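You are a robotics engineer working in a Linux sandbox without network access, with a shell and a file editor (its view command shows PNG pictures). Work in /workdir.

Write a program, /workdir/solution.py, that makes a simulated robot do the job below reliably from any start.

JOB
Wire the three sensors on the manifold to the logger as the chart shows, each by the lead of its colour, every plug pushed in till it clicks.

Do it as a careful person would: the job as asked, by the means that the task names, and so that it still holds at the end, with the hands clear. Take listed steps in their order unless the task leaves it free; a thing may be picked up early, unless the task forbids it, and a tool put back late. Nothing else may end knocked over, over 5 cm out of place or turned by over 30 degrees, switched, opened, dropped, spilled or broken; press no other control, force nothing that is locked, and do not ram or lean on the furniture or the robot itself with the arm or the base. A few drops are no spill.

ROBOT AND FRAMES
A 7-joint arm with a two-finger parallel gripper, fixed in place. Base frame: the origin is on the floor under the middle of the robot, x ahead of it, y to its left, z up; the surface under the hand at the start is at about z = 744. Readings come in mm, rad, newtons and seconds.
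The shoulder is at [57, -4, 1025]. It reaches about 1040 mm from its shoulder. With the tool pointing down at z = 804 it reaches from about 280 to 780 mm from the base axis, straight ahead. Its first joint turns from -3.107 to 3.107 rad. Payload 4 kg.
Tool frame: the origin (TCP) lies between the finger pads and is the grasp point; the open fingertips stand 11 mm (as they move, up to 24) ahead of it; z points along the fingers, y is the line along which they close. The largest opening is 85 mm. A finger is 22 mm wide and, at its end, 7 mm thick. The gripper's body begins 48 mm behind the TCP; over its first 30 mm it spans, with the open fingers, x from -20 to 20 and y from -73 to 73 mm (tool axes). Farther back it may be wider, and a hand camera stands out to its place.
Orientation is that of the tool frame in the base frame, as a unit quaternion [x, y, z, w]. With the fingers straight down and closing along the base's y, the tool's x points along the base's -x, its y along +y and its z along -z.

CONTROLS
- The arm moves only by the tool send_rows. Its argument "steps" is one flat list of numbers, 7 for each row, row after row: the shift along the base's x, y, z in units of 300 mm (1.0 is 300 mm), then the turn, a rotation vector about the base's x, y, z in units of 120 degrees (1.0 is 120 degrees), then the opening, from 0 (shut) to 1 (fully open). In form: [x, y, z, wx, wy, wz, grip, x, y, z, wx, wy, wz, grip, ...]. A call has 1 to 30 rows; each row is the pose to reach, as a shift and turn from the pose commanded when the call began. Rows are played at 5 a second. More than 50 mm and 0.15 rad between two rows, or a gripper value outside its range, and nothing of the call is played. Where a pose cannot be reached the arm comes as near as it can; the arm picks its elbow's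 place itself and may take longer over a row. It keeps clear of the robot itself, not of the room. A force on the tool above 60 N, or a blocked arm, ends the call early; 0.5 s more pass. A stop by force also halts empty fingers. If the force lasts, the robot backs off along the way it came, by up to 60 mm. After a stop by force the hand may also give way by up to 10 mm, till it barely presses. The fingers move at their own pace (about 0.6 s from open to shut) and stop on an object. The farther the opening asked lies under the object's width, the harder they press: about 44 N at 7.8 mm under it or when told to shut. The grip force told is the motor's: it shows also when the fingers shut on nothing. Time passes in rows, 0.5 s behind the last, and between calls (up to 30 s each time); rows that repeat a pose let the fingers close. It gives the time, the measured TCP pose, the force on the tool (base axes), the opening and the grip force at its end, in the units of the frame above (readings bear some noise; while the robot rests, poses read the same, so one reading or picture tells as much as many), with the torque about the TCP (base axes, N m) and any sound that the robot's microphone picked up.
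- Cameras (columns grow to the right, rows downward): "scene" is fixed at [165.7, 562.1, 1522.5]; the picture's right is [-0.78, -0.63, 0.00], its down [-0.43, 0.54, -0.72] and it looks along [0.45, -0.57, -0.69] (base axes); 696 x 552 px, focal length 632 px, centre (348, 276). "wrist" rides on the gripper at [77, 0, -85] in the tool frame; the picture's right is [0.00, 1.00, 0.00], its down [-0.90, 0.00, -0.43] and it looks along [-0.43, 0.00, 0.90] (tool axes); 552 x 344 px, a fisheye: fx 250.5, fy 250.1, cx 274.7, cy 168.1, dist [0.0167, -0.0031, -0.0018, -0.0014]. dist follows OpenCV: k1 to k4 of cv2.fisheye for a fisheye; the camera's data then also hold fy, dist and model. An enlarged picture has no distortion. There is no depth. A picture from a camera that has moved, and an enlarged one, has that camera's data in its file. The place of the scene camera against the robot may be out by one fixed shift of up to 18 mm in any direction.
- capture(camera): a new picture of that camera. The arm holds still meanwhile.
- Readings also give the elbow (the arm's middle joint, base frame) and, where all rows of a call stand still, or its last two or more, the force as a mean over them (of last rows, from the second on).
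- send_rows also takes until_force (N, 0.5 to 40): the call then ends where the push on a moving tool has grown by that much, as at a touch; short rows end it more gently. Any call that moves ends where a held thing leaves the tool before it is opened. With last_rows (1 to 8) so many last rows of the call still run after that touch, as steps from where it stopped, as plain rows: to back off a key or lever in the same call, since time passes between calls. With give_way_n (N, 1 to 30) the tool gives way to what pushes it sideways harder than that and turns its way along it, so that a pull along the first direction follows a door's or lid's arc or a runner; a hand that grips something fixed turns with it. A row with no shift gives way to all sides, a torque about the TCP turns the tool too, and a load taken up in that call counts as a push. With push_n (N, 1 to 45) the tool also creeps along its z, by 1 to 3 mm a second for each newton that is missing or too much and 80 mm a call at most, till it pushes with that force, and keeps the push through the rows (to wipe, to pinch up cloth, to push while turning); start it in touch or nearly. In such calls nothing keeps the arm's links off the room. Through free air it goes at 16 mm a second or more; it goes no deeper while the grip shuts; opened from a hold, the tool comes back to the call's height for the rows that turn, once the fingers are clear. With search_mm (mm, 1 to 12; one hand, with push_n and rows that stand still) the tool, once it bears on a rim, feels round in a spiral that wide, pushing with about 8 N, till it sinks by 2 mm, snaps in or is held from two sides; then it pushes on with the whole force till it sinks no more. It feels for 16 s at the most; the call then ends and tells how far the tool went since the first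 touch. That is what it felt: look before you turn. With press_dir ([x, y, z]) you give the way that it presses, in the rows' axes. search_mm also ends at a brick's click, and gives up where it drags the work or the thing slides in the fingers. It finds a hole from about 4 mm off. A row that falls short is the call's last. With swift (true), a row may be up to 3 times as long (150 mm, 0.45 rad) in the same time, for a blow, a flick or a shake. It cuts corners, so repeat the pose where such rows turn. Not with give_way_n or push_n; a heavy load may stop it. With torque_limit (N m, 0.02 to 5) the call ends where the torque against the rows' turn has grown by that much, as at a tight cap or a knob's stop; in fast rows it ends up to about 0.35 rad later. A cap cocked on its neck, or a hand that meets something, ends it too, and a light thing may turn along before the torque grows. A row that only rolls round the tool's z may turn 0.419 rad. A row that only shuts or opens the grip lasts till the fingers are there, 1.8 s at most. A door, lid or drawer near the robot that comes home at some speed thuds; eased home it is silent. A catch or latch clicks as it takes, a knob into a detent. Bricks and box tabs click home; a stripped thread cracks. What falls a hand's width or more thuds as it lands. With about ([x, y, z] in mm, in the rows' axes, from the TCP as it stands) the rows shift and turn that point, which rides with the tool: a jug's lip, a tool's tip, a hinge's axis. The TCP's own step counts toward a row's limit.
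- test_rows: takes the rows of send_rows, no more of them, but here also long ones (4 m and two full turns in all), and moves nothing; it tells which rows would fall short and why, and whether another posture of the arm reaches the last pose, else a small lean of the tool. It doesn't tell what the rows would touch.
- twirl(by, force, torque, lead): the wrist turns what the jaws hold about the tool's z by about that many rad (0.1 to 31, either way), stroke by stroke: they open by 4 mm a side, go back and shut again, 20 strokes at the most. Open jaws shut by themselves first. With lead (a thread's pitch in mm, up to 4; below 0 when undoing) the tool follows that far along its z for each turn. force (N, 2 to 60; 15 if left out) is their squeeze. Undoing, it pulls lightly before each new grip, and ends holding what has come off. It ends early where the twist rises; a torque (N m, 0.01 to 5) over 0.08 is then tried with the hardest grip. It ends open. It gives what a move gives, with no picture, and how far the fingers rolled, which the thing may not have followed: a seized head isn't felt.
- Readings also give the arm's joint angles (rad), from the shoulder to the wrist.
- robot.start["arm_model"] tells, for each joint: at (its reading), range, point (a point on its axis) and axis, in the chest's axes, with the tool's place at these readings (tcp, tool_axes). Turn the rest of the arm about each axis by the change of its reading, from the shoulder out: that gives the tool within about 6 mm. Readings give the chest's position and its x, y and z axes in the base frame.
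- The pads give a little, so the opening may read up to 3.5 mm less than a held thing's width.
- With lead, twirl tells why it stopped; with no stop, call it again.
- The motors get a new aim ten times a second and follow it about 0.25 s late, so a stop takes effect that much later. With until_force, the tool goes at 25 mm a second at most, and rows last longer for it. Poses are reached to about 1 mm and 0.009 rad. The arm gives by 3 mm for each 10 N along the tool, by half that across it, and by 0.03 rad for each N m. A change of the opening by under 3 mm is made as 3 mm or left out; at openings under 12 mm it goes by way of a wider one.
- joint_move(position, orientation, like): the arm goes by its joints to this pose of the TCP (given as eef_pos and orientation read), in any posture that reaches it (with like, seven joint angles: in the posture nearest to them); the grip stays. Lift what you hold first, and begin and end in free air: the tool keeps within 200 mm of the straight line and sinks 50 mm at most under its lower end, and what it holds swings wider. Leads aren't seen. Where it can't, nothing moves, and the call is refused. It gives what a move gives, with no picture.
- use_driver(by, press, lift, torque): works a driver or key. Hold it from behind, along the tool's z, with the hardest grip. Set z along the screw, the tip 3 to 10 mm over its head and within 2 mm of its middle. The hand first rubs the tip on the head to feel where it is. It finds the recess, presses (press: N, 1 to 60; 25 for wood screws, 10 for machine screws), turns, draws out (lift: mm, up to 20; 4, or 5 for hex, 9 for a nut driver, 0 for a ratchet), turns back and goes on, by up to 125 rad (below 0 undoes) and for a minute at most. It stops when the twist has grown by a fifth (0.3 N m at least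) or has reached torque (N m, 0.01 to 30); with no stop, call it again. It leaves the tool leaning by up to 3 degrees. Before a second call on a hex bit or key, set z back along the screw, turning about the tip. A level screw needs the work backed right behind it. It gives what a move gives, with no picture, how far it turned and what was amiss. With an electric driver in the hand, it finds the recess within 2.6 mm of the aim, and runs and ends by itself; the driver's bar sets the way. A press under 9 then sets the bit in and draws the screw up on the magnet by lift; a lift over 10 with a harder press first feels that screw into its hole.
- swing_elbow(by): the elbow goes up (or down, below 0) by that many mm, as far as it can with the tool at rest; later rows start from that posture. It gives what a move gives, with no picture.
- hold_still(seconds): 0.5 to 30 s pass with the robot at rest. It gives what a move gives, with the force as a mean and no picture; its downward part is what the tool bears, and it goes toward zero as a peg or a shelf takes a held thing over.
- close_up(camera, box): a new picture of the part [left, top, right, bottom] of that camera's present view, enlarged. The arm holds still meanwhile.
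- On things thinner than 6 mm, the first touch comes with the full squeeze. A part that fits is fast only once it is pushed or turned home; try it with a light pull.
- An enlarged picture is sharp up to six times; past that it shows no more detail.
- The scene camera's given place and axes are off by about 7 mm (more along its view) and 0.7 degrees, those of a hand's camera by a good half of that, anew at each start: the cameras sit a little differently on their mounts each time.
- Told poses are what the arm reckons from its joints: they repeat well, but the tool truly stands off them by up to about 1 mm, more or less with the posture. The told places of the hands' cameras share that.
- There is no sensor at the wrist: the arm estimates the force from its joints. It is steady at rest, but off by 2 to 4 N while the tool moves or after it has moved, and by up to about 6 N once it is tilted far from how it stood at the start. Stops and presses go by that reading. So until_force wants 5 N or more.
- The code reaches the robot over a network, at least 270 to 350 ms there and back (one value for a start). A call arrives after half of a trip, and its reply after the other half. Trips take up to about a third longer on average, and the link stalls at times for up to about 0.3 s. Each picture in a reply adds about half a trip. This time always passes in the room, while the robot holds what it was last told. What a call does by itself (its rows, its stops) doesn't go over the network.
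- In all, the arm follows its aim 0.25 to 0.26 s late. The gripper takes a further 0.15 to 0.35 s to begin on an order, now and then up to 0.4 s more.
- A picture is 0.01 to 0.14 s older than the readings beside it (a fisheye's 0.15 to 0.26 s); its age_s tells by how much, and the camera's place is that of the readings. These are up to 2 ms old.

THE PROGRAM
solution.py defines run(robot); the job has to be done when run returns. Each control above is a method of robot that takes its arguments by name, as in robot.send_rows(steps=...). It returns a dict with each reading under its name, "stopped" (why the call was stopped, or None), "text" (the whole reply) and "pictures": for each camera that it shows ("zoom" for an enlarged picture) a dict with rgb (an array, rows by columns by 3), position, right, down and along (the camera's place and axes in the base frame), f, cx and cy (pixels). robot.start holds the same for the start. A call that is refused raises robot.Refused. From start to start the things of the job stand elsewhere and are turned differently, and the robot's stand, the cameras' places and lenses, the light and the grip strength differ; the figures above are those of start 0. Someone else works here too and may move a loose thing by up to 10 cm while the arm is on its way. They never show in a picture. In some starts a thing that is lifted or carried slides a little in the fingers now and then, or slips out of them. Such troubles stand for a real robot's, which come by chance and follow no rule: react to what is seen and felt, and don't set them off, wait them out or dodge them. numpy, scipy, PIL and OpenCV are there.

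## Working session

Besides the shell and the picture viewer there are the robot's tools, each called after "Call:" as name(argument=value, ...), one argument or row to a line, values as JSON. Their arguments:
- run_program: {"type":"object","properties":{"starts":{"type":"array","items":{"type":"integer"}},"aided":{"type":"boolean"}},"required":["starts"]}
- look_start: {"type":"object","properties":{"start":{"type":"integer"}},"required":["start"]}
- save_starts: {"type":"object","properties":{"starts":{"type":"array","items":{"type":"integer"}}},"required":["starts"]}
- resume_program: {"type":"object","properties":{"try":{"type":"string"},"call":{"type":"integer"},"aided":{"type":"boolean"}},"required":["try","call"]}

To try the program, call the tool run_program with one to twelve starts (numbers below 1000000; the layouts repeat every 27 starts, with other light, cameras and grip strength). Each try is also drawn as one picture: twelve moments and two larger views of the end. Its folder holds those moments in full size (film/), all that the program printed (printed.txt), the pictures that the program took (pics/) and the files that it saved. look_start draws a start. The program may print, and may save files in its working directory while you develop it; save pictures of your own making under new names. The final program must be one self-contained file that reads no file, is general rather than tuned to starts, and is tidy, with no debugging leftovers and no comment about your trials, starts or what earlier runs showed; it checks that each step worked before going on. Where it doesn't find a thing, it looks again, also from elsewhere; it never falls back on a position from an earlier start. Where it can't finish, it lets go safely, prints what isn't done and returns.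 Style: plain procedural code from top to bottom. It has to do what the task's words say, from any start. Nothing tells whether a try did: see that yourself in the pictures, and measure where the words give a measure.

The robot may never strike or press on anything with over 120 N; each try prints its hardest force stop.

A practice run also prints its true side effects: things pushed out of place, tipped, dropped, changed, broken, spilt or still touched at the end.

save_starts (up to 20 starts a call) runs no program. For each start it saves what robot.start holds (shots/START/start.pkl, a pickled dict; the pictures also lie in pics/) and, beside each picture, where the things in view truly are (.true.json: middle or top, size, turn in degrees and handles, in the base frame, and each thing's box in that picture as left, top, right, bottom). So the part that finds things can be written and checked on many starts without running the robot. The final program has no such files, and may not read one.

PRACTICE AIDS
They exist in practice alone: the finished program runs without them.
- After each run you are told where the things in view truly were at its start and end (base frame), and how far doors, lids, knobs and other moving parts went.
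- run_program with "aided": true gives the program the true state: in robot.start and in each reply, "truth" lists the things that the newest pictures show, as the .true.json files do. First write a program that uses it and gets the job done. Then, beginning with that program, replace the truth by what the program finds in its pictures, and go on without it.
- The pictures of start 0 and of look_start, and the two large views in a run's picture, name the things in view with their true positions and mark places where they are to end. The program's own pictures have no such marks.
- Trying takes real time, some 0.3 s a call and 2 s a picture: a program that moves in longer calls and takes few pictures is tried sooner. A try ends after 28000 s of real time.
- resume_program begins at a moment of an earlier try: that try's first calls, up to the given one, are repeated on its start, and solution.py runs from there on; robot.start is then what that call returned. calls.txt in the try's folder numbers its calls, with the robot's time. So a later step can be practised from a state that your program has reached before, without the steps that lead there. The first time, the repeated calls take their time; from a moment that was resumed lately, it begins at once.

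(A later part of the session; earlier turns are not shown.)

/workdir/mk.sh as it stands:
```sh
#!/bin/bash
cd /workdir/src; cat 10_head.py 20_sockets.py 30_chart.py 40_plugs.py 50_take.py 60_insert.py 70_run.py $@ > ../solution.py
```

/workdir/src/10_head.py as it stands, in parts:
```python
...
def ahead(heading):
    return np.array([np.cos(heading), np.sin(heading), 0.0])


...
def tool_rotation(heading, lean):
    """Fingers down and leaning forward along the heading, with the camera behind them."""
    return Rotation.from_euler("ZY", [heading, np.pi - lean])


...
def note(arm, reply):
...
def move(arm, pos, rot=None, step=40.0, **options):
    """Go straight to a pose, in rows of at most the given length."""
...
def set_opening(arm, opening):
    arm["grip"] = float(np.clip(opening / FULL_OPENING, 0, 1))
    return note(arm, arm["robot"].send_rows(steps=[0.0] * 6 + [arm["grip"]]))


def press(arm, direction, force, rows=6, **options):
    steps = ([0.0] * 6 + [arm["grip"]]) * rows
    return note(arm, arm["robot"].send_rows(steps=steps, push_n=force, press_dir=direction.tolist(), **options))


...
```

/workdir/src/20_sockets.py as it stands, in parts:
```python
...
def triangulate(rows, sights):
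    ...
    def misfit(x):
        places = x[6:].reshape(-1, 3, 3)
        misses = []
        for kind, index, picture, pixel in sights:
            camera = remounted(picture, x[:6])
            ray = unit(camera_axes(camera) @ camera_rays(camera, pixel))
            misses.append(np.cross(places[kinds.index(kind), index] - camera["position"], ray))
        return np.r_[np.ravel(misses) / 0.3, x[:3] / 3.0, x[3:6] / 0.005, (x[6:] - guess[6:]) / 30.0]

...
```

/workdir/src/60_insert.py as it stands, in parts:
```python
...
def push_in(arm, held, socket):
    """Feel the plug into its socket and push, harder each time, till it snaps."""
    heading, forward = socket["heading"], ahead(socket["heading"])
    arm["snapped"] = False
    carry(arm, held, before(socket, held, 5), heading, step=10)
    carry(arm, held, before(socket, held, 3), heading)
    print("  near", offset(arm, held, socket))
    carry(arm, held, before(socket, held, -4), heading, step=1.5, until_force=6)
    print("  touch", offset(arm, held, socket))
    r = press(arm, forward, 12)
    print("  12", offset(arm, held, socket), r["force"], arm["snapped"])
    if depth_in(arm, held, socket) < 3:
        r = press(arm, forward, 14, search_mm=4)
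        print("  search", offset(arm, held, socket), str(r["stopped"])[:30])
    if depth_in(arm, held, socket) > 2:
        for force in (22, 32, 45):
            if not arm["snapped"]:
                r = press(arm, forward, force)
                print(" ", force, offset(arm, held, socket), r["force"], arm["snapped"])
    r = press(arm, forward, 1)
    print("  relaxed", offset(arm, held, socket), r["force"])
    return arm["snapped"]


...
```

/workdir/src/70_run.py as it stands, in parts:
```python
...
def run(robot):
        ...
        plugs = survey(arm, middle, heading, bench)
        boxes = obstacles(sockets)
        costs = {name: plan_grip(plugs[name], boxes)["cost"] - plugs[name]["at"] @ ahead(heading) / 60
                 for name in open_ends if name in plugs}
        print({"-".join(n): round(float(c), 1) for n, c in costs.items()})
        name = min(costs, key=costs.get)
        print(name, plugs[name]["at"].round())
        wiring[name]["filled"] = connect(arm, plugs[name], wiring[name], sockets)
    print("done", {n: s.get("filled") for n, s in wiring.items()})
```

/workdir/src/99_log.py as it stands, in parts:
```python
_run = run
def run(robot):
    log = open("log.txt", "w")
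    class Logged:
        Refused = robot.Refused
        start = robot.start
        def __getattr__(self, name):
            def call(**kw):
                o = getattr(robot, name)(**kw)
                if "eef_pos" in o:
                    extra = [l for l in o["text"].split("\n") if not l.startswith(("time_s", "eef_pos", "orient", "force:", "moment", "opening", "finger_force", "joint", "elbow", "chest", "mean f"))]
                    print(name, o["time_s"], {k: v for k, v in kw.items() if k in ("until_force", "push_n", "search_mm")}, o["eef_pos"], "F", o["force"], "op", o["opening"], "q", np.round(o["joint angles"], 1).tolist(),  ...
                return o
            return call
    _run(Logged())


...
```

View /workdir/runs/013_start0/film.png

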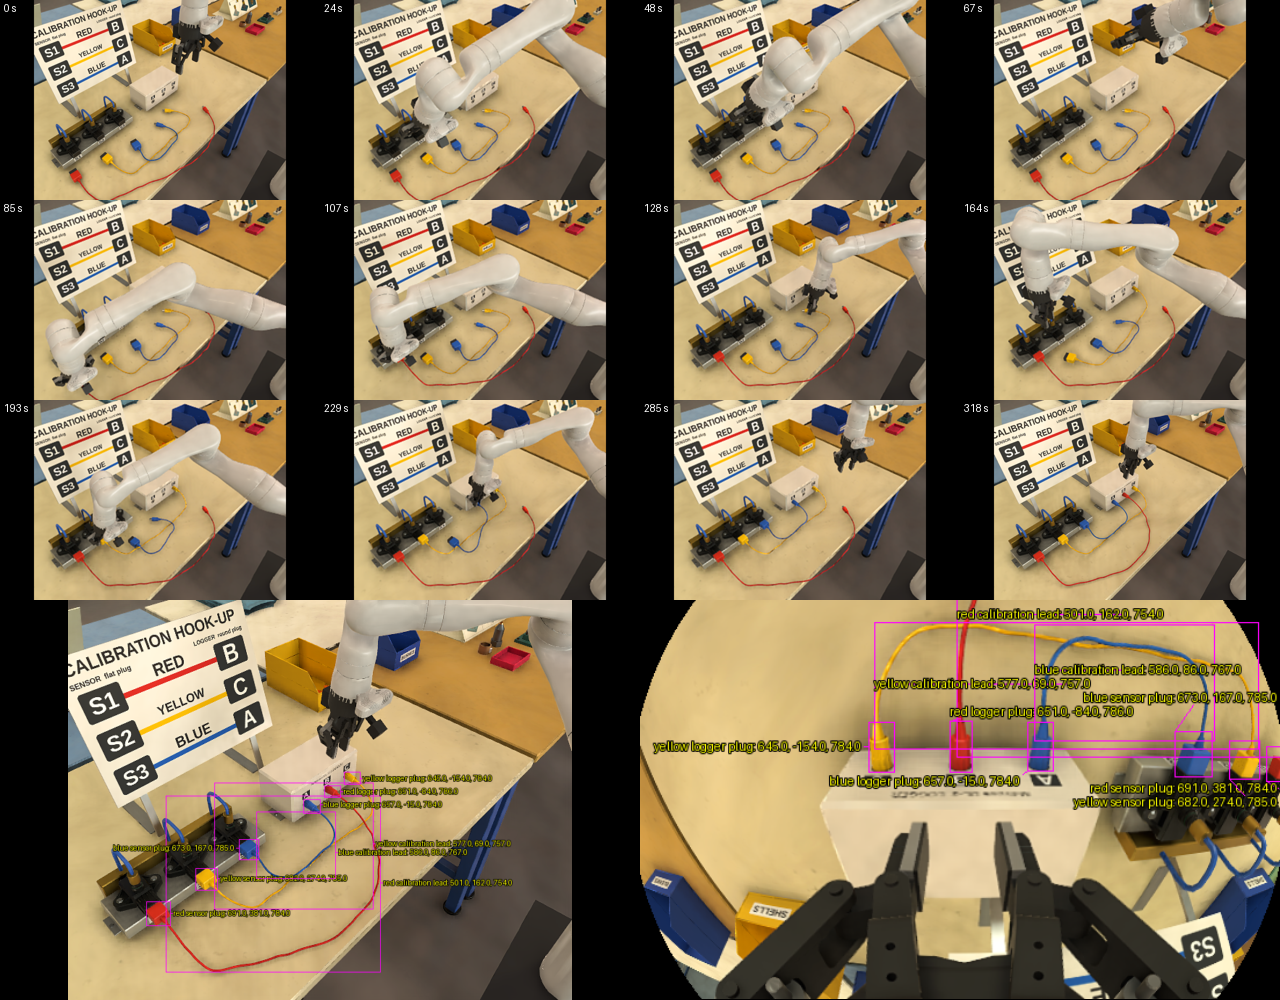

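```bash
cd /workdir && python - <<'E'
s=open('src/20_sockets.py').read()
s=s.replace("x[:3] / 3.0,","x[:3] / [3.0, 3.0, 6.0],")
open('src/20_sockets.py','w').write(s)
s=open('src/10_head.py').read()
s=s.replace('''def press(arm, direction, force, rows=6, **options):
    steps = ([0.0] * 6 + [arm["grip"]]) * rows
''','''def press(arm, direction, force, shift=(0.0, 0.0, 0.0), **options):
    steps = [*(float(part) / 300 for part in shift), 0.0, 0.0, 0.0, arm["grip"]] * 6
''')
open('src/10_head.py','w').write(s)
s=open('src/60_insert.py').read()
s=s.replace('''        for force in (22, 32, 45):
            if not arm["snapped"]:
                r = press(arm, forward, force)
''','''        for force in (22, 32, 40, 45):
            if not arm["snapped"]:
                felt = np.array(r["force"])
                r = press(arm, forward, force, 0.2 * (felt - forward * (felt @ forward)))
''')
open('src/60_insert.py','w').write(s)
s=open('src/99_log.py').read()
s=s.replace('''    _run(Logged())''','''    import sys, traceback
    out, sys.stdout = sys.stdout, open("out.txt", "w", buffering=1)
    try:
        _run(Logged())
    except Exception:
        print(traceback.format_exc()[-300:].replace("\\n", " "))
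    sys.stdout = out
    print(open("out.txt").read().strip().split("\\n")[-1][-200:])''')
s=s.replace('''extra, file=log, flush=True)''','''extra, file=log, flush=True)
                    for e in extra:
                        if not e.startswith("heard: snap") and "as much as was asked" not in e: print("  !!", o["time_s"], e[:110])''')
open('src/99_log.py','w').write(s)
s=open('src/70_run.py').read()
s=s.replace('''print("done", {n: s.get("filled") for n, s in wiring.items()})''','''print("done", sum(bool(s.get("filled")) for s in sockets), "rounds", _)''')
open('src/70_run.py','w').write(s)
E
./mk.sh 99_log.py && python -c "import solution"
```

```text
(no output)
```

Call:
run_program(
  starts=[1,3,6,7,8,12,18,20],
)

```text
start 1: the program ran to its end; ended at 391 s after 236 calls; force stops 0; side effects: none; picture: runs/014_start1/film.png
truly, at the start (base frame, mm): red calibration lead middle [440.0, 215.0, 751.0]; red sensor plug middle [605.0, 475.0, 759.0], turned -102.0 degrees; red logger plug middle [508.0, -68.0, 756.0], turned -93.0 degrees; yellow calibration lead middle [423.0, 229.0, 751.0]; yellow sensor plug middle [517.0, 393.0, 760.0], turned -144.0 degrees; yellow logger plug middle [479.0, -12.0, 756.0], turned -117.0 degrees; blue calibration lead middle [468.0, 164.0, 750.0]; blue sensor plug middle [536.0, 249.0, 759.0], turned -109.0 degrees; blue logger plug middle [552.0, 52.0, 756.0], turned -100.0 degrees
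truly, at the end (base frame, mm): red calibration lead middle [500.0, 230.0, 758.0]; red sensor plug middle [685.0, 469.0, 791.0], turned -98.0 degrees; red logger plug middle [621.0, -2.0, 789.0], turned -97.0 degrees; yellow calibration lead middle [551.0, 145.0, 764.0]; yellow sensor plug middle [669.0, 355.0, 790.0], turned -98.0 degrees; yellow logger plug middle [612.0, -73.0, 789.0], turned -98.0 degrees; blue calibration lead middle [560.0, 166.0, 770.0]; blue sensor plug middle [653.0, 242.0, 791.0], turned -98.0 degrees; blue logger plug middle [632.0, 69.0, 789.0], turned -97.0 degrees
done 6 rounds 7

start 3: the program ran to its end; ended at 328 s after 216 calls; force stops 0; side effects: none; picture: runs/014_start3/film.png
truly, at the start (base frame, mm): red calibration lead middle [180.0, 413.0, 742.0]; red sensor plug middle [-26.0, 666.0, 750.0], turned -3.0 degrees; red logger plug middle [486.0, 363.0, 747.0], turned -35.0 degrees; yellow calibration lead middle [208.0, 372.0, 743.0]; yellow sensor plug middle [171.0, 561.0, 750.0], turned -67.0 degrees; yellow logger plug middle [401.0, 313.0, 748.0], turned -20.0 degrees; blue calibration lead middle [315.0, 397.0, 742.0]; blue sensor plug middle [272.0, 529.0, 750.0], turned -16.0 degrees; blue logger plug middle [412.0, 421.0, 747.0], turned -6.0 degrees
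truly, at the end (base frame, mm): red calibration lead middle [208.0, 439.0, 749.0]; red sensor plug middle [96.0, 685.0, 780.0], turned -38.0 degrees; red logger plug middle [465.0, 395.0, 779.0], turned -38.0 degrees; yellow calibration lead middle [285.0, 413.0, 758.0]; yellow sensor plug middle [182.0, 618.0, 780.0], turned -38.0 degrees; yellow logger plug middle [521.0, 352.0, 779.0], turned -38.0 degrees; blue calibration lead middle [286.0, 432.0, 762.0]; blue sensor plug middle [268.0, 551.0, 780.0], turned -38.0 degrees; blue logger plug middle [410.0, 439.0, 779.0], turned -38.0 degrees
done 6 rounds 6

start 6: the program ran to its end; ended at 317 s after 197 calls; force stops 0; side effects: none; picture: runs/014_start6/film.png
truly, at the start (base frame, mm): red calibration lead middle [337.0, 230.0, 675.0]; red sensor plug middle [416.0, 509.0, 745.0], turned -94.0 degrees; red logger plug middle [463.0, -26.0, 743.0], turned -89.0 degrees; yellow calibration lead middle [478.0, 265.0, 736.0]; yellow sensor plug middle [519.0, 518.0, 744.0], turned -56.0 degrees; yellow logger plug middle [609.0, 135.0, 742.0], turned -43.0 degrees; blue calibration lead middle [476.0, 257.0, 736.0]; blue sensor plug middle [549.0, 368.0, 744.0], turned -85.0 degrees; blue logger plug middle [551.0, 175.0, 742.0], turned -66.0 degrees
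truly, at the end (base frame, mm): red calibration lead middle [441.0, 274.0, 744.0]; red sensor plug middle [598.0, 539.0, 774.0], turned -87.0 degrees; red logger plug middle [619.0, 71.0, 775.0], turned -87.0 degrees; yellow calibration lead middle [482.0, 248.0, 741.0]; yellow sensor plug middle [603.0, 431.0, 774.0], turned -87.0 degrees; yellow logger plug middle [605.0, 137.0, 742.0], turned -54.0 degrees; blue calibration lead middle [530.0, 233.0, 754.0]; blue sensor plug middle [609.0, 322.0, 774.0], turned -87.0 degrees; blue logger plug middle [615.0, 144.0, 774.0], turned -87.0 degrees
):   File "solution.py", line 970, in run     _run(Logged())     ~~~~^^^^^^^^^^   File "solution.py", line 945, in run     name = min(costs, key=costs.get) ValueError: min() iterable argument is empty

start 7: the program ran to its end; ended at 329 s after 218 calls; force stops 0; side effects: none; picture: runs/014_start7/film.png
truly, at the start (base frame, mm): red calibration lead middle [377.0, 87.0, 654.0]; red sensor plug middle [418.0, 371.0, 755.0], turned -54.0 degrees; red logger plug middle [476.0, -199.0, 752.0], turned -139.0 degrees; yellow calibration lead middle [499.0, 184.0, 748.0]; yellow sensor plug middle [641.0, 355.0, 754.0], turned -98.0 degrees; yellow logger plug middle [547.0, -16.0, 752.0], turned -111.0 degrees; blue calibration lead middle [543.0, 184.0, 746.0]; blue sensor plug middle [619.0, 219.0, 754.0], turned -143.0 degrees; blue logger plug middle [609.0, 68.0, 752.0], turned -115.0 degrees
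truly, at the end (base frame, mm): red calibration lead middle [503.0, 188.0, 755.0]; red sensor plug middle [648.0, 447.0, 783.0], turned -86.0 degrees; red logger plug middle [680.0, -20.0, 784.0], turned -88.0 degrees; yellow calibration lead middle [589.0, 113.0, 756.0]; yellow sensor plug middle [655.0, 339.0, 784.0], turned -86.0 degrees; yellow logger plug middle [685.0, -91.0, 784.0], turned -86.0 degrees; blue calibration lead middle [587.0, 134.0, 767.0]; blue sensor plug middle [663.0, 232.0, 784.0], turned -86.0 degrees; blue logger plug middle [675.0, 51.0, 784.0], turned -86.0 degrees
done 6 rounds 6

start 8: the program ran to its end; ended at 314 s after 216 calls; force stops 0; side effects: none; picture: runs/014_start8/film.png
truly, at the start (base frame, mm): red calibration lead middle [431.0, 257.0, 746.0]; red sensor plug middle [587.0, 486.0, 756.0], turned -140.0 degrees; red logger plug middle [452.0, -113.0, 753.0], turned -149.0 degrees; yellow calibration lead middle [461.0, 154.0, 746.0]; yellow sensor plug middle [558.0, 389.0, 756.0], turned -77.0 degrees; yellow logger plug middle [568.0, -35.0, 753.0], turned -75.0 degrees; blue calibration lead middle [505.0, 121.0, 747.0]; blue sensor plug middle [516.0, 228.0, 756.0], turned -75.0 degrees; blue logger plug middle [612.0, 112.0, 753.0], turned -20.0 degrees
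truly, at the end (base frame, mm): red calibration lead middle [463.0, 218.0, 754.0]; red sensor plug middle [615.0, 490.0, 787.0], turned -90.0 degrees; red logger plug middle [614.0, 18.0, 786.0], turned -91.0 degrees; yellow calibration lead middle [515.0, 160.0, 758.0]; yellow sensor plug middle [615.0, 378.0, 787.0], turned -90.0 degrees; yellow logger plug middle [613.0, -55.0, 786.0], turned -91.0 degrees; blue calibration lead middle [532.0, 180.0, 762.0]; blue sensor plug middle [614.0, 265.0, 787.0], turned -91.0 degrees; blue logger plug middle [614.0, 90.0, 786.0], turned -90.0 degrees
done 6 rounds 6

start 12: the program ran to its end; ended at 371 s after 251 calls; force stops 0; side effects: none; picture: runs/014_start12/film.png
truly, at the start (base frame, mm): red calibration lead middle [430.0, 109.0, 739.0]; red sensor plug middle [559.0, 365.0, 748.0], turned -111.0 degrees; red logger plug middle [521.0, -144.0, 746.0], turned -58.0 degrees; yellow calibration lead middle [470.0, 122.0, 739.0]; yellow sensor plug middle [615.0, 318.0, 748.0], turned -83.0 degrees; yellow logger plug middle [535.0, -106.0, 746.0], turned -114.0 degrees; blue calibration lead middle [494.0, 76.0, 739.0]; blue sensor plug middle [570.0, 189.0, 748.0], turned -85.0 degrees; blue logger plug middle [570.0, -22.0, 746.0], turned -81.0 degrees
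truly, at the end (base frame, mm): red calibration lead middle [459.0, 186.0, 747.0]; red sensor plug middle [668.0, 393.0, 779.0], turned -101.0 degrees; red logger plug middle [572.0, -70.0, 780.0], turned -102.0 degrees; yellow calibration lead middle [516.0, 87.0, 751.0]; yellow sensor plug middle [646.0, 282.0, 779.0], turned -101.0 degrees; yellow logger plug middle [557.0, -143.0, 780.0], turned -102.0 degrees; blue calibration lead middle [522.0, 106.0, 762.0]; blue sensor plug middle [623.0, 172.0, 779.0], turned -101.0 degrees; blue logger plug middle [587.0, 3.0, 780.0], turned -102.0 degrees
done 6 rounds 7

start 18: the program ran to its end; ended at 393 s after 240 calls; force stops 0; side effects: none; picture: runs/014_start18/film.png
truly, at the start (base frame, mm): red calibration lead middle [463.0, 79.0, 757.0]; red sensor plug middle [621.0, 346.0, 759.0], turned -96.0 degrees; red logger plug middle [506.0, -181.0, 756.0], turned -102.0 degrees; yellow calibration lead middle [357.0, 69.0, 751.0]; yellow sensor plug middle [444.0, 280.0, 759.0], turned -82.0 degrees; yellow logger plug middle [483.0, -108.0, 756.0], turned -82.0 degrees; blue calibration lead middle [367.0, -33.0, 750.0]; blue sensor plug middle [474.0, 44.0, 759.0], turned -108.0 degrees; blue logger plug middle [402.0, -163.0, 756.0], turned -113.0 degrees
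truly, at the end (base frame, mm): red calibration lead middle [536.0, 117.0, 771.0]; red sensor plug middle [637.0, 330.0, 790.0], turned -101.0 degrees; red logger plug middle [553.0, -134.0, 788.0], turned -100.0 degrees; yellow calibration lead middle [493.0, 18.0, 768.0]; yellow sensor plug middle [617.0, 220.0, 789.0], turned -100.0 degrees; yellow logger plug middle [541.0, -204.0, 789.0], turned -101.0 degrees; blue calibration lead middle [501.0, 37.0, 769.0]; blue sensor plug middle [597.0, 110.0, 790.0], turned -100.0 degrees; blue logger plug middle [566.0, -64.0, 789.0], turned -100.0 degrees
done 6 rounds 6

start 20: the program ran to its end; ended at 86 s after 67 calls; force stops 0; side effects: none; picture: runs/014_start20/film.png
truly, at the start (base frame, mm): red calibration lead middle [368.0, 350.0, 746.0]; red sensor plug middle [444.0, 647.0, 753.0], turned -79.0 degrees; red logger plug middle [554.0, 71.0, 751.0], turned -101.0 degrees; yellow calibration lead middle [305.0, 339.0, 745.0]; yellow sensor plug middle [367.0, 527.0, 754.0], turned -58.0 degrees; yellow logger plug middle [486.0, 231.0, 751.0], turned -70.0 degrees; blue calibration lead middle [430.0, 193.0, 745.0]; blue sensor plug middle [454.0, 305.0, 753.0], turned -55.0 degrees; blue logger plug middle [554.0, 142.0, 751.0], turned -64.0 degrees
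truly, at the end (base frame, mm): red calibration lead middle [368.0, 350.0, 746.0]; red sensor plug middle [444.0, 647.0, 753.0], turned -79.0 degrees; red logger plug middle [554.0, 71.0, 751.0], turned -101.0 degrees; yellow calibration lead middle [305.0, 339.0, 745.0]; yellow sensor plug middle [367.0, 527.0, 754.0], turned -58.0 degrees; yellow logger plug middle [486.0, 231.0, 751.0], turned -70.0 degrees; blue calibration lead middle [430.0, 193.0, 745.0]; blue sensor plug middle [454.0, 305.0, 753.0], turned -55.0 degrees; blue logger plug middle [554.0, 142.0, 751.0], turned -64.0 degrees
     open_ends = [name for name, socket in wiring.items() if not socket.get("filled")]                                           ^^^^^^^^^^^^ AttributeError: 'NoneType' object has no attribute 'items'
```

```bash
cd /workdir && cat > dev/sumry.py <<'E'
import sys,re
for d in sys.argv[1:]:
    print('==',d)
    line=''
    for l in open(d+'/out.txt'):
        l=l.rstrip(); t=l.strip()
        if l.startswith("('"):
            if line: print(line)
            m=re.match(r"\('(\w+)', '(\w+)'\)",l); line=f"{m[1][0]}{m[2][0]}:"
        elif t.startswith('grip'):
            g=eval(t[5:]); 
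            if g['cost']>0.6: line+=f" [c{g['cost']:.0f} cov{g['covered']:.0f} t{g['turn']} gap{g['gap']:.0f}]"
        elif t.startswith(('above','both','held','sight')):
            f=float(t.split()[-1]); v=[float(x) for x in re.search(r'\[([^]]*)\]',t)[1].split()]
            if f<0.6 or (not t.startswith('both') and max(map(abs,v))>3): line+=f" <{re.sub(' +',' ',t)}>"
        elif t.startswith('down'):
            v=float(re.search(r'\[([^]]*)\]',t)[1].split()[2])
            if abs(v)>1.2: line+=f" down{v}"
        elif t.startswith('shut'):
            a,b=map(float,t.split()[1:3]); line+=f" w{a-b:+.1f}"
        elif t.startswith(('socket ','near','touch')): pass
        elif re.match(r'(\d\d|search|relaxed) \[',t):
            v=re.search(r'\[([^]]*)\]',t)[1].split(); line+=f" {t.split()[0][:2]}>{float(v[0]):.0f}"+('*' if t.endswith('True') else '')
        elif t.startswith('!!'): line+=' '+t[:70]
        elif l.startswith(('{','round [','flat [')): pass
        else:
            if line: print(line); line=''
            print(t[-130:])
    if line: print(line)
E
python dev/sumry.py runs/014_start*
```

```text
== runs/014_start1
sockets measured: 30 sights, worst miss 0.21 mm, camera off by [-0.7  0.8 -4.3] mm
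br: w-0.3 12>2 !! 124.2 the tool went since the first touch: [3.6, -0.2, 0.1] se>6 22>6 32>11* re>11
rf: !! 143.9 out of reach, approached as far as the arm can: row 8 (row 8: w-0.8 12>8 22>10 32>14* re>14
rr: w-0.9 12>2 !! 217.8 the tool went since the first touch: [5.2, -1.2, 0.7] !! 217.8 stopped in row 6: it sank and bears again, or is held from tw se>7 22>11* re>11
bf: w-0.8 12>5 22>9 32>14* re>14
yf: [c6 cov6 t0.4 gap88] w-0.7 <held [ 7.1 -0.4 0. ] [-0.3 0. -1.2] 1.069 0.95> 12>7 22>9 32>13* re>13
yr: w-0.3 !! 333.3 stopped in row 4: the held thing left the tool; the commanded
yr: w-0.5 12>1 !! 378.6 the tool went since the first touch: [5.2, -0.3, 1.1] !! 378.6 stopped in row 6: it sank and bears again, or is held from tw se>6 22>6 32>11* re>12
done 6 rounds 7
== runs/014_start12
sockets measured: 30 sights, worst miss 1.19 mm, camera off by [ 0.2  1.1 -0.6] mm
br: w-0.6 !! 86.4 stopped in row 4: the held thing left the tool; the commanded 
br: w-0.7 12>9 22>13* re>14
yf: w-1.2 12>3 22>3 32>4 40>14 !! 169.5 stops so far: 1 !! 169.5 stopped in row 6: the arm was blocked; the commanded pose is  45>16 !! 171.7 stops so far: 1 re>16 !! 174.0 stops so far: 1 <sight [-3.4 -0.1 0.7] [ -0.2 -10.3 0.2] 0.93> !! 176.4 stops so far: 1 !! 177.6 stops so far: 1 !! 179.6 stops so far: 1 !! 181.7 stops so far: 1 12>3 !! 183.7 stops so far: 1 22>3 !! 185.8 stops so far: 1 32>4 !! 187.8 stops so far: 1 40>4 !! 190.3 stops so far: 2 !! 190.3 stopped in row 6: the arm was blocked; the commanded pose is  45>6 !! 192.3 stops so far: 2 re>6 !! 194.4 stops so far: 2 <sight [-4.4 0.2 -0.5] [ 0.1 -7.8 0.2] 0.76> !! 196.7 stops so far: 2 !! 197.9 stops so far: 2 !! 200.0 stops so far: 2 !! 202.0 stops so far: 2 12>8 !! 204.0 stops so far: 2 22>15* !! 206.1 stops so far: 2 re>15 !! 208.3 stops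 so far: 2 !! 210.0 stops so far: 2 !! 211.6 stops so far: 2 !! 214.2 stops so far: 2
rr: !! 219.1 stops so far: 2 !! 221.4 stops so far: 2 !! 223.3 stops so far: 2 !! 225.8 stops so far: 2 !! 227.2 stops so far: 2 w-0.7 !! 229.4 stops so far: 2 !! 231.8 stops so far: 2 !! 233.6 stops so far: 2 !! 235.0 stops so far: 2 !! 237.2 stops so far: 2 !! 238.4 stops so far: 2 !! 240.4 stops so far: 2 !! 242.4 stops so far: 2 12>9 !! 244.5 stops so far: 2 22>13* !! 246.5 stops so far: 2 re>13 !! 247.9 stops so far: 2 !! 249.6 stops so far: 2 !! 251.2 stops so far: 2 !! 253.8 stops so far: 2
bf: !! 258.0 stops so far: 2 !! 260.4 stops so far: 2 !! 262.5 stops so far: 2 !! 264.9 stops so far: 2 !! 266.9 stops so far: 2 w-0.8 !! 269.0 stops so far: 2 !! 270.5 stops so far: 2 !! 271.9 stops so far: 2 !! 273.3 stops so far: 2 !! 275.6 stops so far: 2 !! 276.9 stops so far: 2 !! 279.1 stops so far: 2 !! 281.1 stops so far: 2 12>7 !! 283.2 stops so far: 2 22>13* !! 285.4 stops so far: 2 re>13 !! 286.9 stops so far: 2 !! 288.5 stops so far: 2 !! 290.1 stops so far: 2 !! 292.4 stops so far: 2
rf: !! 297.2 stops so far: 2 !! 299.6 stops so far: 2 !! 301.6 stops so far: 2 !! 304.1 stops so far: 2 !! 306.0 stops so far: 2 w-0.8 !! 308.2 stops so far: 2 !! 309.8 stops so far: 2 !! 311.4 stops so far: 2 !! 312.9 stops so far: 2 !! 315.0 stops so far: 2 !! 316.2 stops so far: 2 !! 318.2 stops so far: 2 !! 320.3 stops so far: 2 12>8 !! 322.3 stops so far: 2 22>12* !! 324.3 stops so far: 2 re>13 !! 325.8 stops so far: 2 !! 327.4 stops so far: 2 !! 329.0 stops so far: 2 !! 332.0 stops so far: 2
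yr: !! 337.1 stops so far: 2 !! 339.5 stops so far: 2 [c5 cov0 t0.2 gap4] !! 341.5 stops so far: 2 !! 343.9 stops so far: 2 !! 345.4 stops so far: 2 w-0.5 !! 347.5 stops so far: 2 !! 348.7 stops so far: 2 !! 350.1 stops so far: 2 !! 351.6 stops so far: 2 !! 353.8 stops so far: 2 !! 355.0 stops so far: 2 !! 357.0 stops so far: 2 !! 359.0 stops so far: 2 12>7 !! 361.1 stops so far: 2 22>9 !! 363.1 stops so far: 2 32>14* !! 365.1 stops so far: 2 re>14 !! 367.2 stops so far: 2 !! 368.8 stops so far: 2 !! 370.5 stops so far: 2
done 6 rounds 7
== runs/014_start18
sockets measured: 30 sights, worst miss 1.44 mm, camera off by [ 2.7  2.3 -4.2] mm
rf: w-1.1 12>4 22>8 32>9 40>10 !! 117.5 stops so far: 1 !! 117.5 stopped in row 6: the arm was blocked; the commanded pose is  45>10 !! 119.8 stops so far: 1 re>10 !! 121.8 stops so far: 1 !! 124.4 stops so far: 1 !! 125.7 stops so far: 1 !! 127.9 stops so far: 1 !! 130.0 stops so far: 1 12>1 !! 137.1 the tool went since the first touch: [6.0, -5.7, -1.3] !! 137.1 stops so far: 1 !! 137.1 stopped in row 6: it sank and bears again, or is held from tw se>7 !! 139.3 stops so far: 1 22>7 !! 141.4 stops so far: 1 32>8 !! 143.5 stops so far: 1 40>9 !! 146.2 stops so far: 2 !! 146.2 stopped in row 6: the arm was blocked; the commanded pose is  45>10 !! 148.2 stops so far: 2 re>9 !! 150.3 stops so far: 2 !! 152.8 stops so far: 2 !! 154.1 stops so far: 2 !! 156.2 stops so far: 2 !! 158.3 stops so far: 2 12>1 !! 164.7 the tool went since the first touch: [6.0, -4.5, -1.6] !! 164.7 stops so far: 2 !! 164.7 stopped in row 6: it sank and bears again, or is held from tw se>7 !! 166.8 stops so far: 2 22>8 !! 169.0 stops so far: 2 32>13* !! 171.1 stops so far: 2 re>13 !! 173.0 stops so far: 2 !! 174.8 stops so far: 2 !! 176.6 stops so far: 2 !! 179.7 stops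 so far: 2
rr: !! 184.9 stops so far: 2 !! 187.5 stops so far: 2 !! 189.7 stops so far: 2 !! 192.2 stops so far: 2 !! 193.9 stops so far: 2 w-0.7 !! 196.2 stops so far: 2 !! 197.5 stops so far: 2 !! 199.2 stops so far: 2 !! 200.7 stops so far: 2 !! 203.1 stops so far: 2 !! 204.4 stops so far: 2 !! 206.5 stops so far: 2 !! 208.7 stops so far: 2 12>8 !! 210.7 stops so far: 2 22>9 !! 212.9 stops so far: 2 32>14* !! 215.0 stops so far: 2 re>14 !! 217.5 stops so far: 2 !! 219.1 stops so far: 2 !! 220.9 stops so far: 2 !! 223.5 stops so far: 2
yr: !! 228.1 stops so far: 2 !! 230.6 stops so far: 2 [c8 cov109 t0.0 gap23] !! 232.8 stops so far: 2 !! 235.4 stops so far: 2 !! 237.2 stops so far: 2 w-0.7 !! 239.5 stops so far: 2 !! 241.2 stops so far: 2 !! 243.1 stops so far: 2 !! 244.6 stops so far: 2 !! 247.1 stops so far: 2 !! 248.4 stops so far: 2 !! 250.5 stops so far: 2 !! 252.6 stops so far: 2 12>7 !! 254.7 stops so far: 2 22>12* !! 256.9 stops so far: 2 re>12 !! 258.6 stops so far: 2 !! 260.3 stops so far: 2 !! 262.0 stops so far: 2 !! 264.7 stops so far: 2
br: !! 269.5 stops so far: 2 !! 272.0 stops so far: 2 !! 274.1 stops so far: 2 !! 276.6 stops so far: 2 !! 278.2 stops so far: 2 w-0.5 !! 280.4 stops so far: 2 !! 282.1 stops so far: 2 !! 284.6 stops so far: 2 !! 286.3 stops so far: 2 !! 288.7 stops so far: 2 !! 289.9 stops so far: 2 !! 292.0 stops so far: 2 !! 294.1 stops so far: 2 12>6 !! 296.2 stops so far: 2 22>12* !! 298.4 stops so far: 2 re>12 !! 299.9 stops so far: 2 !! 301.6 stops so far: 2 !! 303.4 stops so far: 2 !! 305.9 stops so far: 2
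yf: !! 310.8 stops so far: 2 !! 313.2 stops so far: 2 !! 315.5 stops so far: 2 !! 318.1 stops so far: 2 !! 320.1 stops so far: 2 w-1.1 !! 322.4 stops so far: 2 !! 325.1 stops so far: 2 !! 327.3 stops so far: 2 !! 328.9 stops so far: 2 !! 331.4 stops so far: 2 !! 332.7 stops so far: 2 !! 335.2 stops so far: 2 !! 337.4 stops so far: 2 12>10 !! 339.5 stops so far: 2 22>11 !! 341.6 stops so far: 2 32>12 !! 343.8 stops so far: 2 40>16* !! 345.9 stops so far: 2 re>16 !! 347.9 stops so far: 2 !! 349.7 stops so far: 2 !! 351.6 stops so far: 2 !! 354.3 stops so far: 2
bf: !! 358.8 stops so far: 2 !! 361.4 stops so far: 2 [c6 cov3 t0.4 gap74] !! 363.6 stops so far: 2 !! 366.2 stops so far: 2 !! 368.3 stops so far: 2 w-0.2 <held [7. 0. 0.1] [-0.1 0.4 -2.8] 1.056 0.62> !! 370.6 stops so far: 2 !! 371.9 stops so far: 2 !! 373.8 stops so far: 2 !! 375.3 stops so far: 2 !! 377.7 stops so far: 2 !! 379.1 stops so far: 2 !! 381.4 stops so far: 2 !! 383.6 stops so far: 2 12>8 !! 385.7 stops so far: 2 22>13* !! 387.8 stops so far: 2 re>14 !! 389.4 stops so far: 2 !! 391.1 stops so far: 2 !! 392.9 stops so far: 2
done 6 rounds 6
== runs/014_start20
sockets measured: 30 sights, worst miss 0.66 mm, camera off by [ 4.3 -0.3  0.8] mm
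t.get("filled")]                                           ^^^^^^^^^^^^ AttributeError: 'NoneType' object has no attribute 'items'
== runs/014_start3
sockets measured: 30 sights, worst miss 0.44 mm, camera off by [-2.9 -2.6 -0.5] mm
rr: w-1.0 12>7 22>12* re>12
bf: w-0.8 12>8 22>13* re>13
br: w-0.8 12>1 !! 193.6 the tool went since the first touch: [2.2, 4.3, 0.1] se>6 22>6 32>11* re>11
yf: w-1.2 12>4 22>8 32>12* re>12
rf: !! 255.1 out of reach, approached as far as the arm can: row 11 (row 1 w-1.1 12>6 22>11* re>12
yr: [c8 cov118 t0.0 gap72] w-0.9 12>7 22>12* re>12
done 6 rounds 6
== runs/014_start6
sockets measured: 30 sights, worst miss 0.34 mm, camera off by [-2.5  0.6  3. ] mm
bf: w-1.2 12>7 22>12* re>12
br: w-0.3 12>1 !! 162.6 the tool went since the first touch: [5.0, 0.9, -1.7] se>6 22>7 32>12* re>11
yf: !! 182.1 out of reach, approached as far as the arm can: row 9 (row 9: w-1.1 12>5 22>8 32>11* re>12
rr: w-1.1 12>1 !! 258.4 the tool went since the first touch: [3.1, 0.9, 0.3] !! 258.4 stopped in row 6: it sank and bears again, or is held from tw se>7 22>10* re>10
rf: w-1.3 12>3 22>8 32>8 40>14* re>14
^^^^^^^^^   File "solution.py", line 945, in run     name = min(costs, key=costs.get) ValueError: min() iterable argument is empty
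== runs/014_start7
sockets measured: 30 sights, worst miss 0.44 mm, camera off by [-1.4 -0.8 -2.9] mm
yf: !! 73.4 out of reach, approached as far as the arm can: row 9 (row 9:  w-0.9 12>7 22>12* re>12
bf: w-0.9 12>7 22>9 32>13* re>13
br: w-0.5 12>4 22>7 32>13* re>12
yr: w-0.3 12>4 22>7 32>13* re>12
rr: w-0.4 12>2 !! 272.9 the tool went since the first touch: [4.7, 0.6, 0.1] !! 272.9 stopped in row 6: it sank and bears again, or is held from tw se>6 22>7 32>12* re>12
rf: w-0.7 12>6 22>7 32>8 40>12* re>12
done 6 rounds 6
== runs/014_start8
sockets measured: 30 sights, worst miss 0.67 mm, camera off by [ 1.8 -0.7 -9.8] mm
yr: w-0.3 12>6 22>12* re>12
rf: !! 110.4 out of reach, approached as far as the arm can: row 9 (row 9: !! 112.8 out of reach, approached as far as the arm can: row 5 (row 5: !! 114.7 out of reach, approached as far as the arm can: row 2 (row 2: down-2.0 w-1.0 !! 121.7 out of reach, approached as far as the arm can: row 2 (row 2: 12>2 !! 139.0 the tool went since the first touch: [5.0, -0.5, 1.3] !! 139.0 stopped in row 6: it sank and bears again, or is held from tw se>7 22>7 32>12* re>12
yf: w-1.0 12>7 22>13* re>13
bf: w-1.3 12>4 22>12 32>16* re>17
rr: w-0.5 12>6 22>12* re>12
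br: [c10 cov0 t-0.6 gap4] w-0.9 <held [-7.9 0.6 -0.1] [-0. 0.1 0.7] 1.038 0.69> 12>5 22>7 32>12* re>11
done 6 rounds 6
```

```bash
cd /workdir && sed -i 's/if not e.startswith("heard: snap") and/if not e.startswith(("heard: snap", "stops so far")) and/' src/99_log.py && sed -i "s/        elif t.startswith('!!'): line+=' '+t\[:70\]/        elif t.startswith('!!'):\n            if not re.search('stops so far|it sank|tool went', t): line+=' !'+re.sub(r'stopped in row \\\\d+: ','',t[3:])[:32]/" dev/sumry.py && python dev/sumry.py runs/014_start8 | head -4; grep -v "stops so far" runs/014_start12/out.txt | grep -A38 "^('yellow', 'flat')" | cut -c1-110; echo; grep -v "stops so far" runs/014_start18/out.txt | grep -A28 "^('red', 'flat')" | cut -c1-110; grep "^flat" runs/014_start18/out.txt runs/014_start12/out.txt
```

```text
== runs/014_start8
sockets measured: 30 sights, worst miss 0.67 mm, camera off by [ 1.8 -0.7 -9.8] mm
yr: w-0.3 12>6 22>12* re>12
rf: !110.4 out of reach, approached a !112.8 out of reach, approached a !114.7 out of reach, approached a down-2.0 w-1.0 !121.7 out of reach, approached a 12>2 se>7 22>7 32>12* re>12
('yellow', 'flat') [614. 316. 750.]
  above [0.6 2.  0.1] 0.9
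  both [615.  318.2 747.2] [7.4 1.2 0.2] 1.084 0.86
  grip {'opening': 46.52, 'hold': -3.25, 'turn': 0.0, 'cost': 0.0, 'covered': 0.0, 'lean': 0.3, 'gap': 30.78}
  down [ 0.9  0.2 -0.4]
  shut 31.3 32.5
  held [ 1.6 -0.2  0. ] [-0.1  0.  -0.2] 1.08 0.88
  sight [0.1 0.3 0.3] [ 0. -0. -0.] 0.96
  socket -0.4 1.4
  near [-3.   0.5  1. ]
  touch [ 3.3 -0.4 -0.5]
  12 [ 3.3  0.7 -0.6] [-12.5, -1.7, 2.7] False
  22 [ 3.3  0.8 -0.7] [-21.5, -1.0, 4.4] False
  32 [ 3.7  0.9 -1.9] [-28.4, -1.4, 5.9] False
  40 [ 13.6   0.6 -10. ] [-26.0, 0.1, -0.6] False
  !! 169.5 stopped in row 6: the arm was blocked; the commanded pose is now the measured one
  45 [ 15.6   0.2 -10.9] [-1.3, -1.8, 2.4] False
  relaxed [ 15.6   0.1 -10.9] [-1.1, -1.5, 4.2]
  sight [-3.4 -0.1  0.7] [ -0.2 -10.3   0.2] 0.93
  socket -0.4 3.5
  near [-3.2  0.3  0.4]
  touch [3.5 0.2 0. ]
  12 [ 3.4  1.4 -0.9] [-13.0, -0.9, 2.0] False
  22 [ 3.4  1.5 -0.9] [-21.4, -0.9, 3.3] False
  32 [ 3.5  1.6 -1.5] [-30.9, -1.8, 5.4] False
  40 [ 4.2  3.9 -3.8] [-33.3, -2.9, 4.9] False
  !! 190.3 stopped in row 6: the arm was blocked; the commanded pose is now the measured one
  45 [ 6.1  8.1 -7.4] [-1.8, -0.3, 1.0] False
  relaxed [ 6.4  8.9 -7.6] [-1.0, 0.9, -0.3]
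  sight [-4.4  0.2 -0.5] [ 0.1 -7.8  0.2] 0.76
  socket -0.2 -0.5
  near [-2.2 -0.5 -0.1]
  touch [1.9 0.6 0.8]
  12 [ 8.5  0.5 -1.6] [-5.7, 0.6, -1.7] False
  22 [14.8  0.7 -1.8] [-17.3, -1.1, 1.4] True
  relaxed [14.9  0.6 -1.6] [0.0, 2.9, -5.2]
{'red-flat': -7.9, 'blue-flat': -8.6, 'red-round': -8.9, 'yellow-round': -8.9}
('red', 'round') [ 518. -144.  748.]
  above [ 1.6 -0.5  0.3] 0.88

('red', 'flat') [621. 347. 760.]
  above [1.2 0.2 0.2] 0.94
  both [622.6 346.8 758.5] [-5.5  1.9  0.4] 1.075 0.92
  grip {'opening': 46.25, 'hold': -3.23, 'turn': 0.0, 'cost': 0.0, 'covered': 0.0, 'lean': 0.3, 'gap': 19.98}
  down [-0.1  0.3 -0.9]
  shut 31.2 32.3
  held [ 0.7  0.2 -0. ] [ 0.  -0.2  0.1] 1.059 0.97
  sight [-0.2  0.1 -0. ] [ 0. -0.  0.] 0.97
  socket 0.8 1.6
  near [-3.4 -0.6  0.4]
  touch [ 2.7 -0.8 -1.4]
  12 [ 3.5 -0.9 -1.4] [-14.1, -5.3, 0.6] False
  22 [ 8.2 -1.4 -1.6] [-23.2, -5.6, 3.1] False
  32 [ 9.3 -1.3 -1.9] [-32.1, -5.3, 5.6] False
  40 [ 9.8 -1.4 -2.5] [-33.8, -6.1, 9.8] False
  !! 117.5 stopped in row 6: the arm was blocked; the commanded pose is now the measured one
  45 [10.5 -1.8 -5. ] [-4.0, -1.1, 0.7] False
  relaxed [10.3 -1.8 -4.9] [-2.8, -2.6, 1.6]
  sight [-1.2  0.1  0.2] [-0.1 -4.7  0.2] 0.97
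  socket 0.2 3.2
  near [-3.4 -0.1  0.7]
  touch [ 1.1  0.3 -0.6]
  12 [ 0.9  2.  -1.1] [-12.0, 0.0, 2.0] False
  !! 137.1 the tool went since the first touch: [6.0, -5.7, -1.3]
  !! 137.1 stopped in row 6: it sank and bears again, or is held from two sides; the commanded pose is now the
  search [ 7.1 -0.7 -4.1] stopped in row 6: it sank and 
  22 [ 7.4 -0.6 -3.9] [-24.3, -5.3, 6.1] False
  32 [ 7.9 -0.5 -4.2] [-31.3, -3.0, 7.0] False
  40 [ 8.6 -0.7 -5.5] [-34.6, -5.9, 6.3] False
runs/014_start18/out.txt:flat [653.9 328.6 789.2] -10.5 5
runs/014_start18/out.txt:flat [633.  218.1 790.1] -10.5 5
runs/014_start18/out.txt:flat [613.2 108.2 789.9] -10.5 5
runs/014_start12/out.txt:flat [682.9 389.9 779.4] -11.7 5
runs/014_start12/out.txt:flat [659.4 279.8 780.5] -11.7 5
runs/014_start12/out.txt:flat [637.3 168.7 779.2] -11.7 5
```

```bash
cd /workdir && grep -n "push_n" runs/014_start18/log.txt | sed -n '1,6p;14,18p' | cut -c1-190; grep -n " 17[0-9]\.[0-9]" runs/014_start18/calls.txt | cut -c1-150; head -3 runs/014_start18/calls.txt | cut -c1-150; ls runs/014_start18/pics | wc -l
```

```text
31:send_rows 108.8 {'push_n': 12} [621.0, 334.4, 806.6] F [-14.1, -5.3, 0.6] op 31.2 q [0.2, 1.2, -1.2, 1.2, -1.8, -1.3, -1.5] sw -0.86 el 1173 []
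32:send_rows 110.9 {'push_n': 22} [625.6, 333.0, 806.7] F [-23.2, -5.6, 3.1] op 31.2 q [0.2, 1.2, -1.2, 1.2, -1.8, -1.3, -1.5] sw -0.86 el 1171 []
33:send_rows 113.0 {'push_n': 32} [627.1, 332.8, 807.1] F [-32.1, -5.3, 5.6] op 31.2 q [0.2, 1.2, -1.2, 1.2, -1.8, -1.3, -1.5] sw -0.87 el 1170 []
34:send_rows 115.1 {'push_n': 40} [628.3, 332.7, 807.9] F [-33.8, -6.1, 9.8] op 31.2 q [0.2, 1.2, -1.2, 1.1, -1.8, -1.3, -1.4] sw -0.87 el 1168 []
35:send_rows 117.5 {'push_n': 45} [630.2, 332.1, 807.6] F [-4.0, -1.1, 0.7] op 31.2 q [0.2, 1.3, -1.2, 1.1, -1.9, -1.4, -1.4] sw -0.88 el 1158 ['stops so far: 1', 'stopped in row 6: the arm 
36:send_rows 119.8 {'push_n': 1} [630.0, 332.1, 807.6] F [-2.8, -2.6, 1.6] op 31.2 q [0.2, 1.2, -1.2, 1.1, -1.9, -1.3, -1.4] sw -0.87 el 1165 ['stops so far: 1']
52:send_rows 158.3 {'push_n': 12} [624.6, 336.6, 808.1] F [-13.2, -2.1, 2.4] op 31.2 q [0.2, 1.2, -1.1, 1.0, -2.0, -1.3, -1.3] sw -0.83 el 1174 ['stops so far: 2']
53:send_rows 164.7 {'push_n': 14, 'search_mm': 4} [630.5, 332.1, 806.6] F [0.3, 0.8, -0.5] op 31.2 q [0.2, 1.2, -1.1, 1.0, -2.0, -1.3, -1.3] sw -0.83 el 1170 ['the tool went since the first 
54:send_rows 166.8 {'push_n': 22} [632.0, 331.8, 806.9] F [-24.1, -4.5, 4.6] op 31.2 q [0.2, 1.2, -1.1, 1.0, -2.0, -1.4, -1.2] sw -0.84 el 1166 ['stops so far: 2']
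55:send_rows 169.0 {'push_n': 32} [636.8, 330.8, 806.8] F [-27.0, -4.1, 4.4] op 31.2 q [0.2, 1.2, -1.1, 0.9, -2.0, -1.4, -1.2] sw -0.84 el 1163 ['heard: snap', 'stops so far: 2']
56:send_rows 171.1 {'push_n': 1} [636.5, 330.8, 806.4] F [-2.4, 4.1, -2.9] op 31.2 q [0.2, 1.2, -1.1, 1.0, -2.0, -1.3, -1.2] sw -0.83 el 1167 ['stops so far: 2']
104:104 171.1 s send_rows
105:105 173.0 s send_rows
106:106 174.8 s send_rows
107:107 176.6 s send_rows
108:108 179.7 s send_rows
1 11.8 s joint_move
2 13.7 s swing_elbow
3 16.2 s send_rows
170
```

```bash
cd /workdir && cat > solution.py <<'E'
import numpy as np
from scipy.spatial.transform import Rotation
def run(robot):
    f=np.array([np.cos(-0.183),np.sin(-0.183),0])
    def series(r0):
        for n in (15,25,30,35,40,45,1):
            r=robot.send_rows(steps=[0.0]*7*8,push_n=n,press_dir=f.tolist())
            print(n,r['force'],(np.array(r['eef_pos'])-r0['eef_pos']).round(1),((np.array(r['joint angles'])-r0['joint angles'])*1000).round().astype(int).tolist(),
              ((Rotation.from_quat(r['orientation'])*Rotation.from_quat(r0['orientation']).inv()).as_rotvec()*1000).round().astype(int).tolist(),str(r['stopped'])[17:40])
            if r['stopped']: break
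        return r
    print(robot.start['joint angles'])
    series(robot.start)
    r=robot.swing_elbow(by=70); print(r['joint angles'])
    series(r)
E
```

```text
(no output)
```

Call:
resume_program(
  try="014_start18",
  call=104,
)

```text
start 18: the program ran to its end; ended at 206 s after 13 calls; force stops 0; side effects: rig red sensor is still touched; picture: runs/015_start18/film.png
truly, at the start (base frame, mm): red calibration lead middle [463.0, 79.0, 757.0]; red sensor plug middle [621.0, 346.0, 759.0], turned -96.0 degrees; red logger plug middle [506.0, -181.0, 756.0], turned -102.0 degrees; yellow calibration lead middle [357.0, 69.0, 751.0]; yellow sensor plug middle [444.0, 280.0, 759.0], turned -82.0 degrees; yellow logger plug middle [483.0, -108.0, 756.0], turned -82.0 degrees; blue calibration lead middle [367.0, -33.0, 750.0]; blue sensor plug middle [474.0, 44.0, 759.0], turned -108.0 degrees; blue logger plug middle [402.0, -163.0, 756.0], turned -113.0 degrees
truly, at the end (base frame, mm): red calibration lead middle [467.0, 82.0, 760.0]; red sensor plug middle [638.0, 330.0, 789.0], turned -100.0 degrees; red logger plug middle [506.0, -180.0, 756.0], turned -102.0 degrees; yellow calibration lead middle [357.0, 69.0, 751.0]; yellow sensor plug middle [444.0, 280.0, 759.0], turned -82.0 degrees; yellow logger plug middle [483.0, -108.0, 756.0], turned -82.0 degrees; blue calibration lead middle [367.0, -33.0, 750.0]; blue sensor plug middle [474.0, 44.0, 759.0], turned -108.0 degrees; blue logger plug middle [402.0, -163.0, 756.0], turned -113.0 degrees; connector shell middle [1029.0, 484.0, 762.0], turned -99.0 degrees; connector shell middle [1037.0, 526.0, 762.0], turned -104.0 degrees
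[0.192, 1.239, -1.08, 0.974, -2.039, -1.347, -1.241]
15 [-15.6, 0.7, -0.1] [ 0.3 -0.1  0.2] [5, 5, 0, -18, -7, -13, 19] [-3, 10, 4] 
25 [-25.8, -2.3, 2.5] [ 0.4 -0.1  0.3] [10, 9, 0, -33, -10, -23, 33] [-7, 15, 8] 
30 [-30.6, -2.1, 3.6] [ 0.6 -0.1  0.1] [12, 11, -2, -42, -14, -28, 38] [-6, 21, 8] 
35 [-36.2, -4.5, 4.8] [ 0.9 -0.1  0. ] [16, 16, -2, -58, -17, -39, 49] [-8, 29, 8] 
40 [-38.6, -7.4, 6.5] [ 2.5 -0.2 -0.6] [21, 25, 0, -94, -38, -54, 77] [-4, 49, 8] 
45 [-4.7, -1.2, 0.9] [ 4.  -0.6 -0.7] [33, 49, -18, -175, -62, -110, 133] [3, 96, 6]  the arm was blocked; t
[0.433, 1.105, -0.255, 0.817, -2.894, -1.246, -0.815]
15 [-15.3, -0.7, 4.4] [0.1 0.  0.1] [2, 9, -3, -16, 2, -16, 3] [-3, 6, 2] 
25 [-25.8, -2.7, 7.4] [0.4 0.  0.1] [0, 21, -7, -42, 0, -40, 10] [-2, 18, 4] 
30 [-31.1, -4.5, 8.5] [0.6 0.  0. ] [0, 28, -9, -60, -2, -56, 16] [-6, 25, 4] 
35 [-34.2, -0.8, 8.2] [ 0.8  0.  -0.3] [-2, 47, -14, -100, -5, -91, 26] [-6, 41, 6] 
40 [-38.5, 3.7, 7.6] [ 2.  -0.1 -0.5] [-2, 75, -21, -164, -8, -149, 42] [-10, 67, 10] 
45 [-3.8, 0.7, 0.4] [ 2.4 -0.1 -0.6] [-4, 89, -36, -194, 2, -178, 38] [-11, 79, 5]  the arm was blocked (h
```

```bash
cd /workdir && tail -1 runs/015_start18/printed.txt; cat src/10_head.py > solution.py; cat >> solution.py <<'E'
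def run(robot):
    h=-0.183; f=ahead(h); c=np.array([637.5,330,789.5])
    arm={"robot":robot,"grip":0.0}; note(arm,robot.start)
    def series(lean,comp):
        set_opening(arm,42); rot=tool_rotation(h,lean); move(arm,c-f*3-rot.apply([0,0,19]),rot); set_opening(arm,0)
        p0,r0=arm['pos'],arm['rot']; print('lean',lean,comp,np.round(arm['joints'],2).tolist())
        A=Rotation.from_euler('z',h).as_matrix(); tot=np.zeros(6); F=np.zeros(3)
        for k in range(9):
            sh=f*3.5; tu=np.zeros(3)
            if comp: sh=sh+0.25*(F-f*(F@f)); tu=(r0*arm['rot'].inv()).as_rotvec()
            tot+=np.r_[sh,tu]
            r=note(arm,robot.send_rows(steps=[*(sh/300),*(tu/2.094),0.0]*4)); F=np.array(r['force'])
            if k%2 or r['stopped']: print((tot[:3]@A).round().astype(int),(tot[3:]@A*1000).round().astype(int),'F',(F@A).round().astype(int),'M',(r['moment']@A).round(1),((arm['pos']-p0)@A).round(1),((arm['rot']*r0.inv()).as_rotvec()@A*1000).round().astype(int),(r['stopped'] or '')[17:150])
            if r['stopped']: return
        robot.send_rows(steps=[*(-tot[:3]/300),*(-np.clip(tot[3:],-.08,.08)/2.094),0.0]*3)
    series(0.3,False); series(0.3,True); series(0.6,False); series(0.6,True)
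E
```

```text
45 [-3.8, 0.7, 0.4] [ 2.4 -0.1 -0.6] [-4, 89, -36, -194, 2, -178, 38] [-11, 79, 5]  the arm was blocked (h
```

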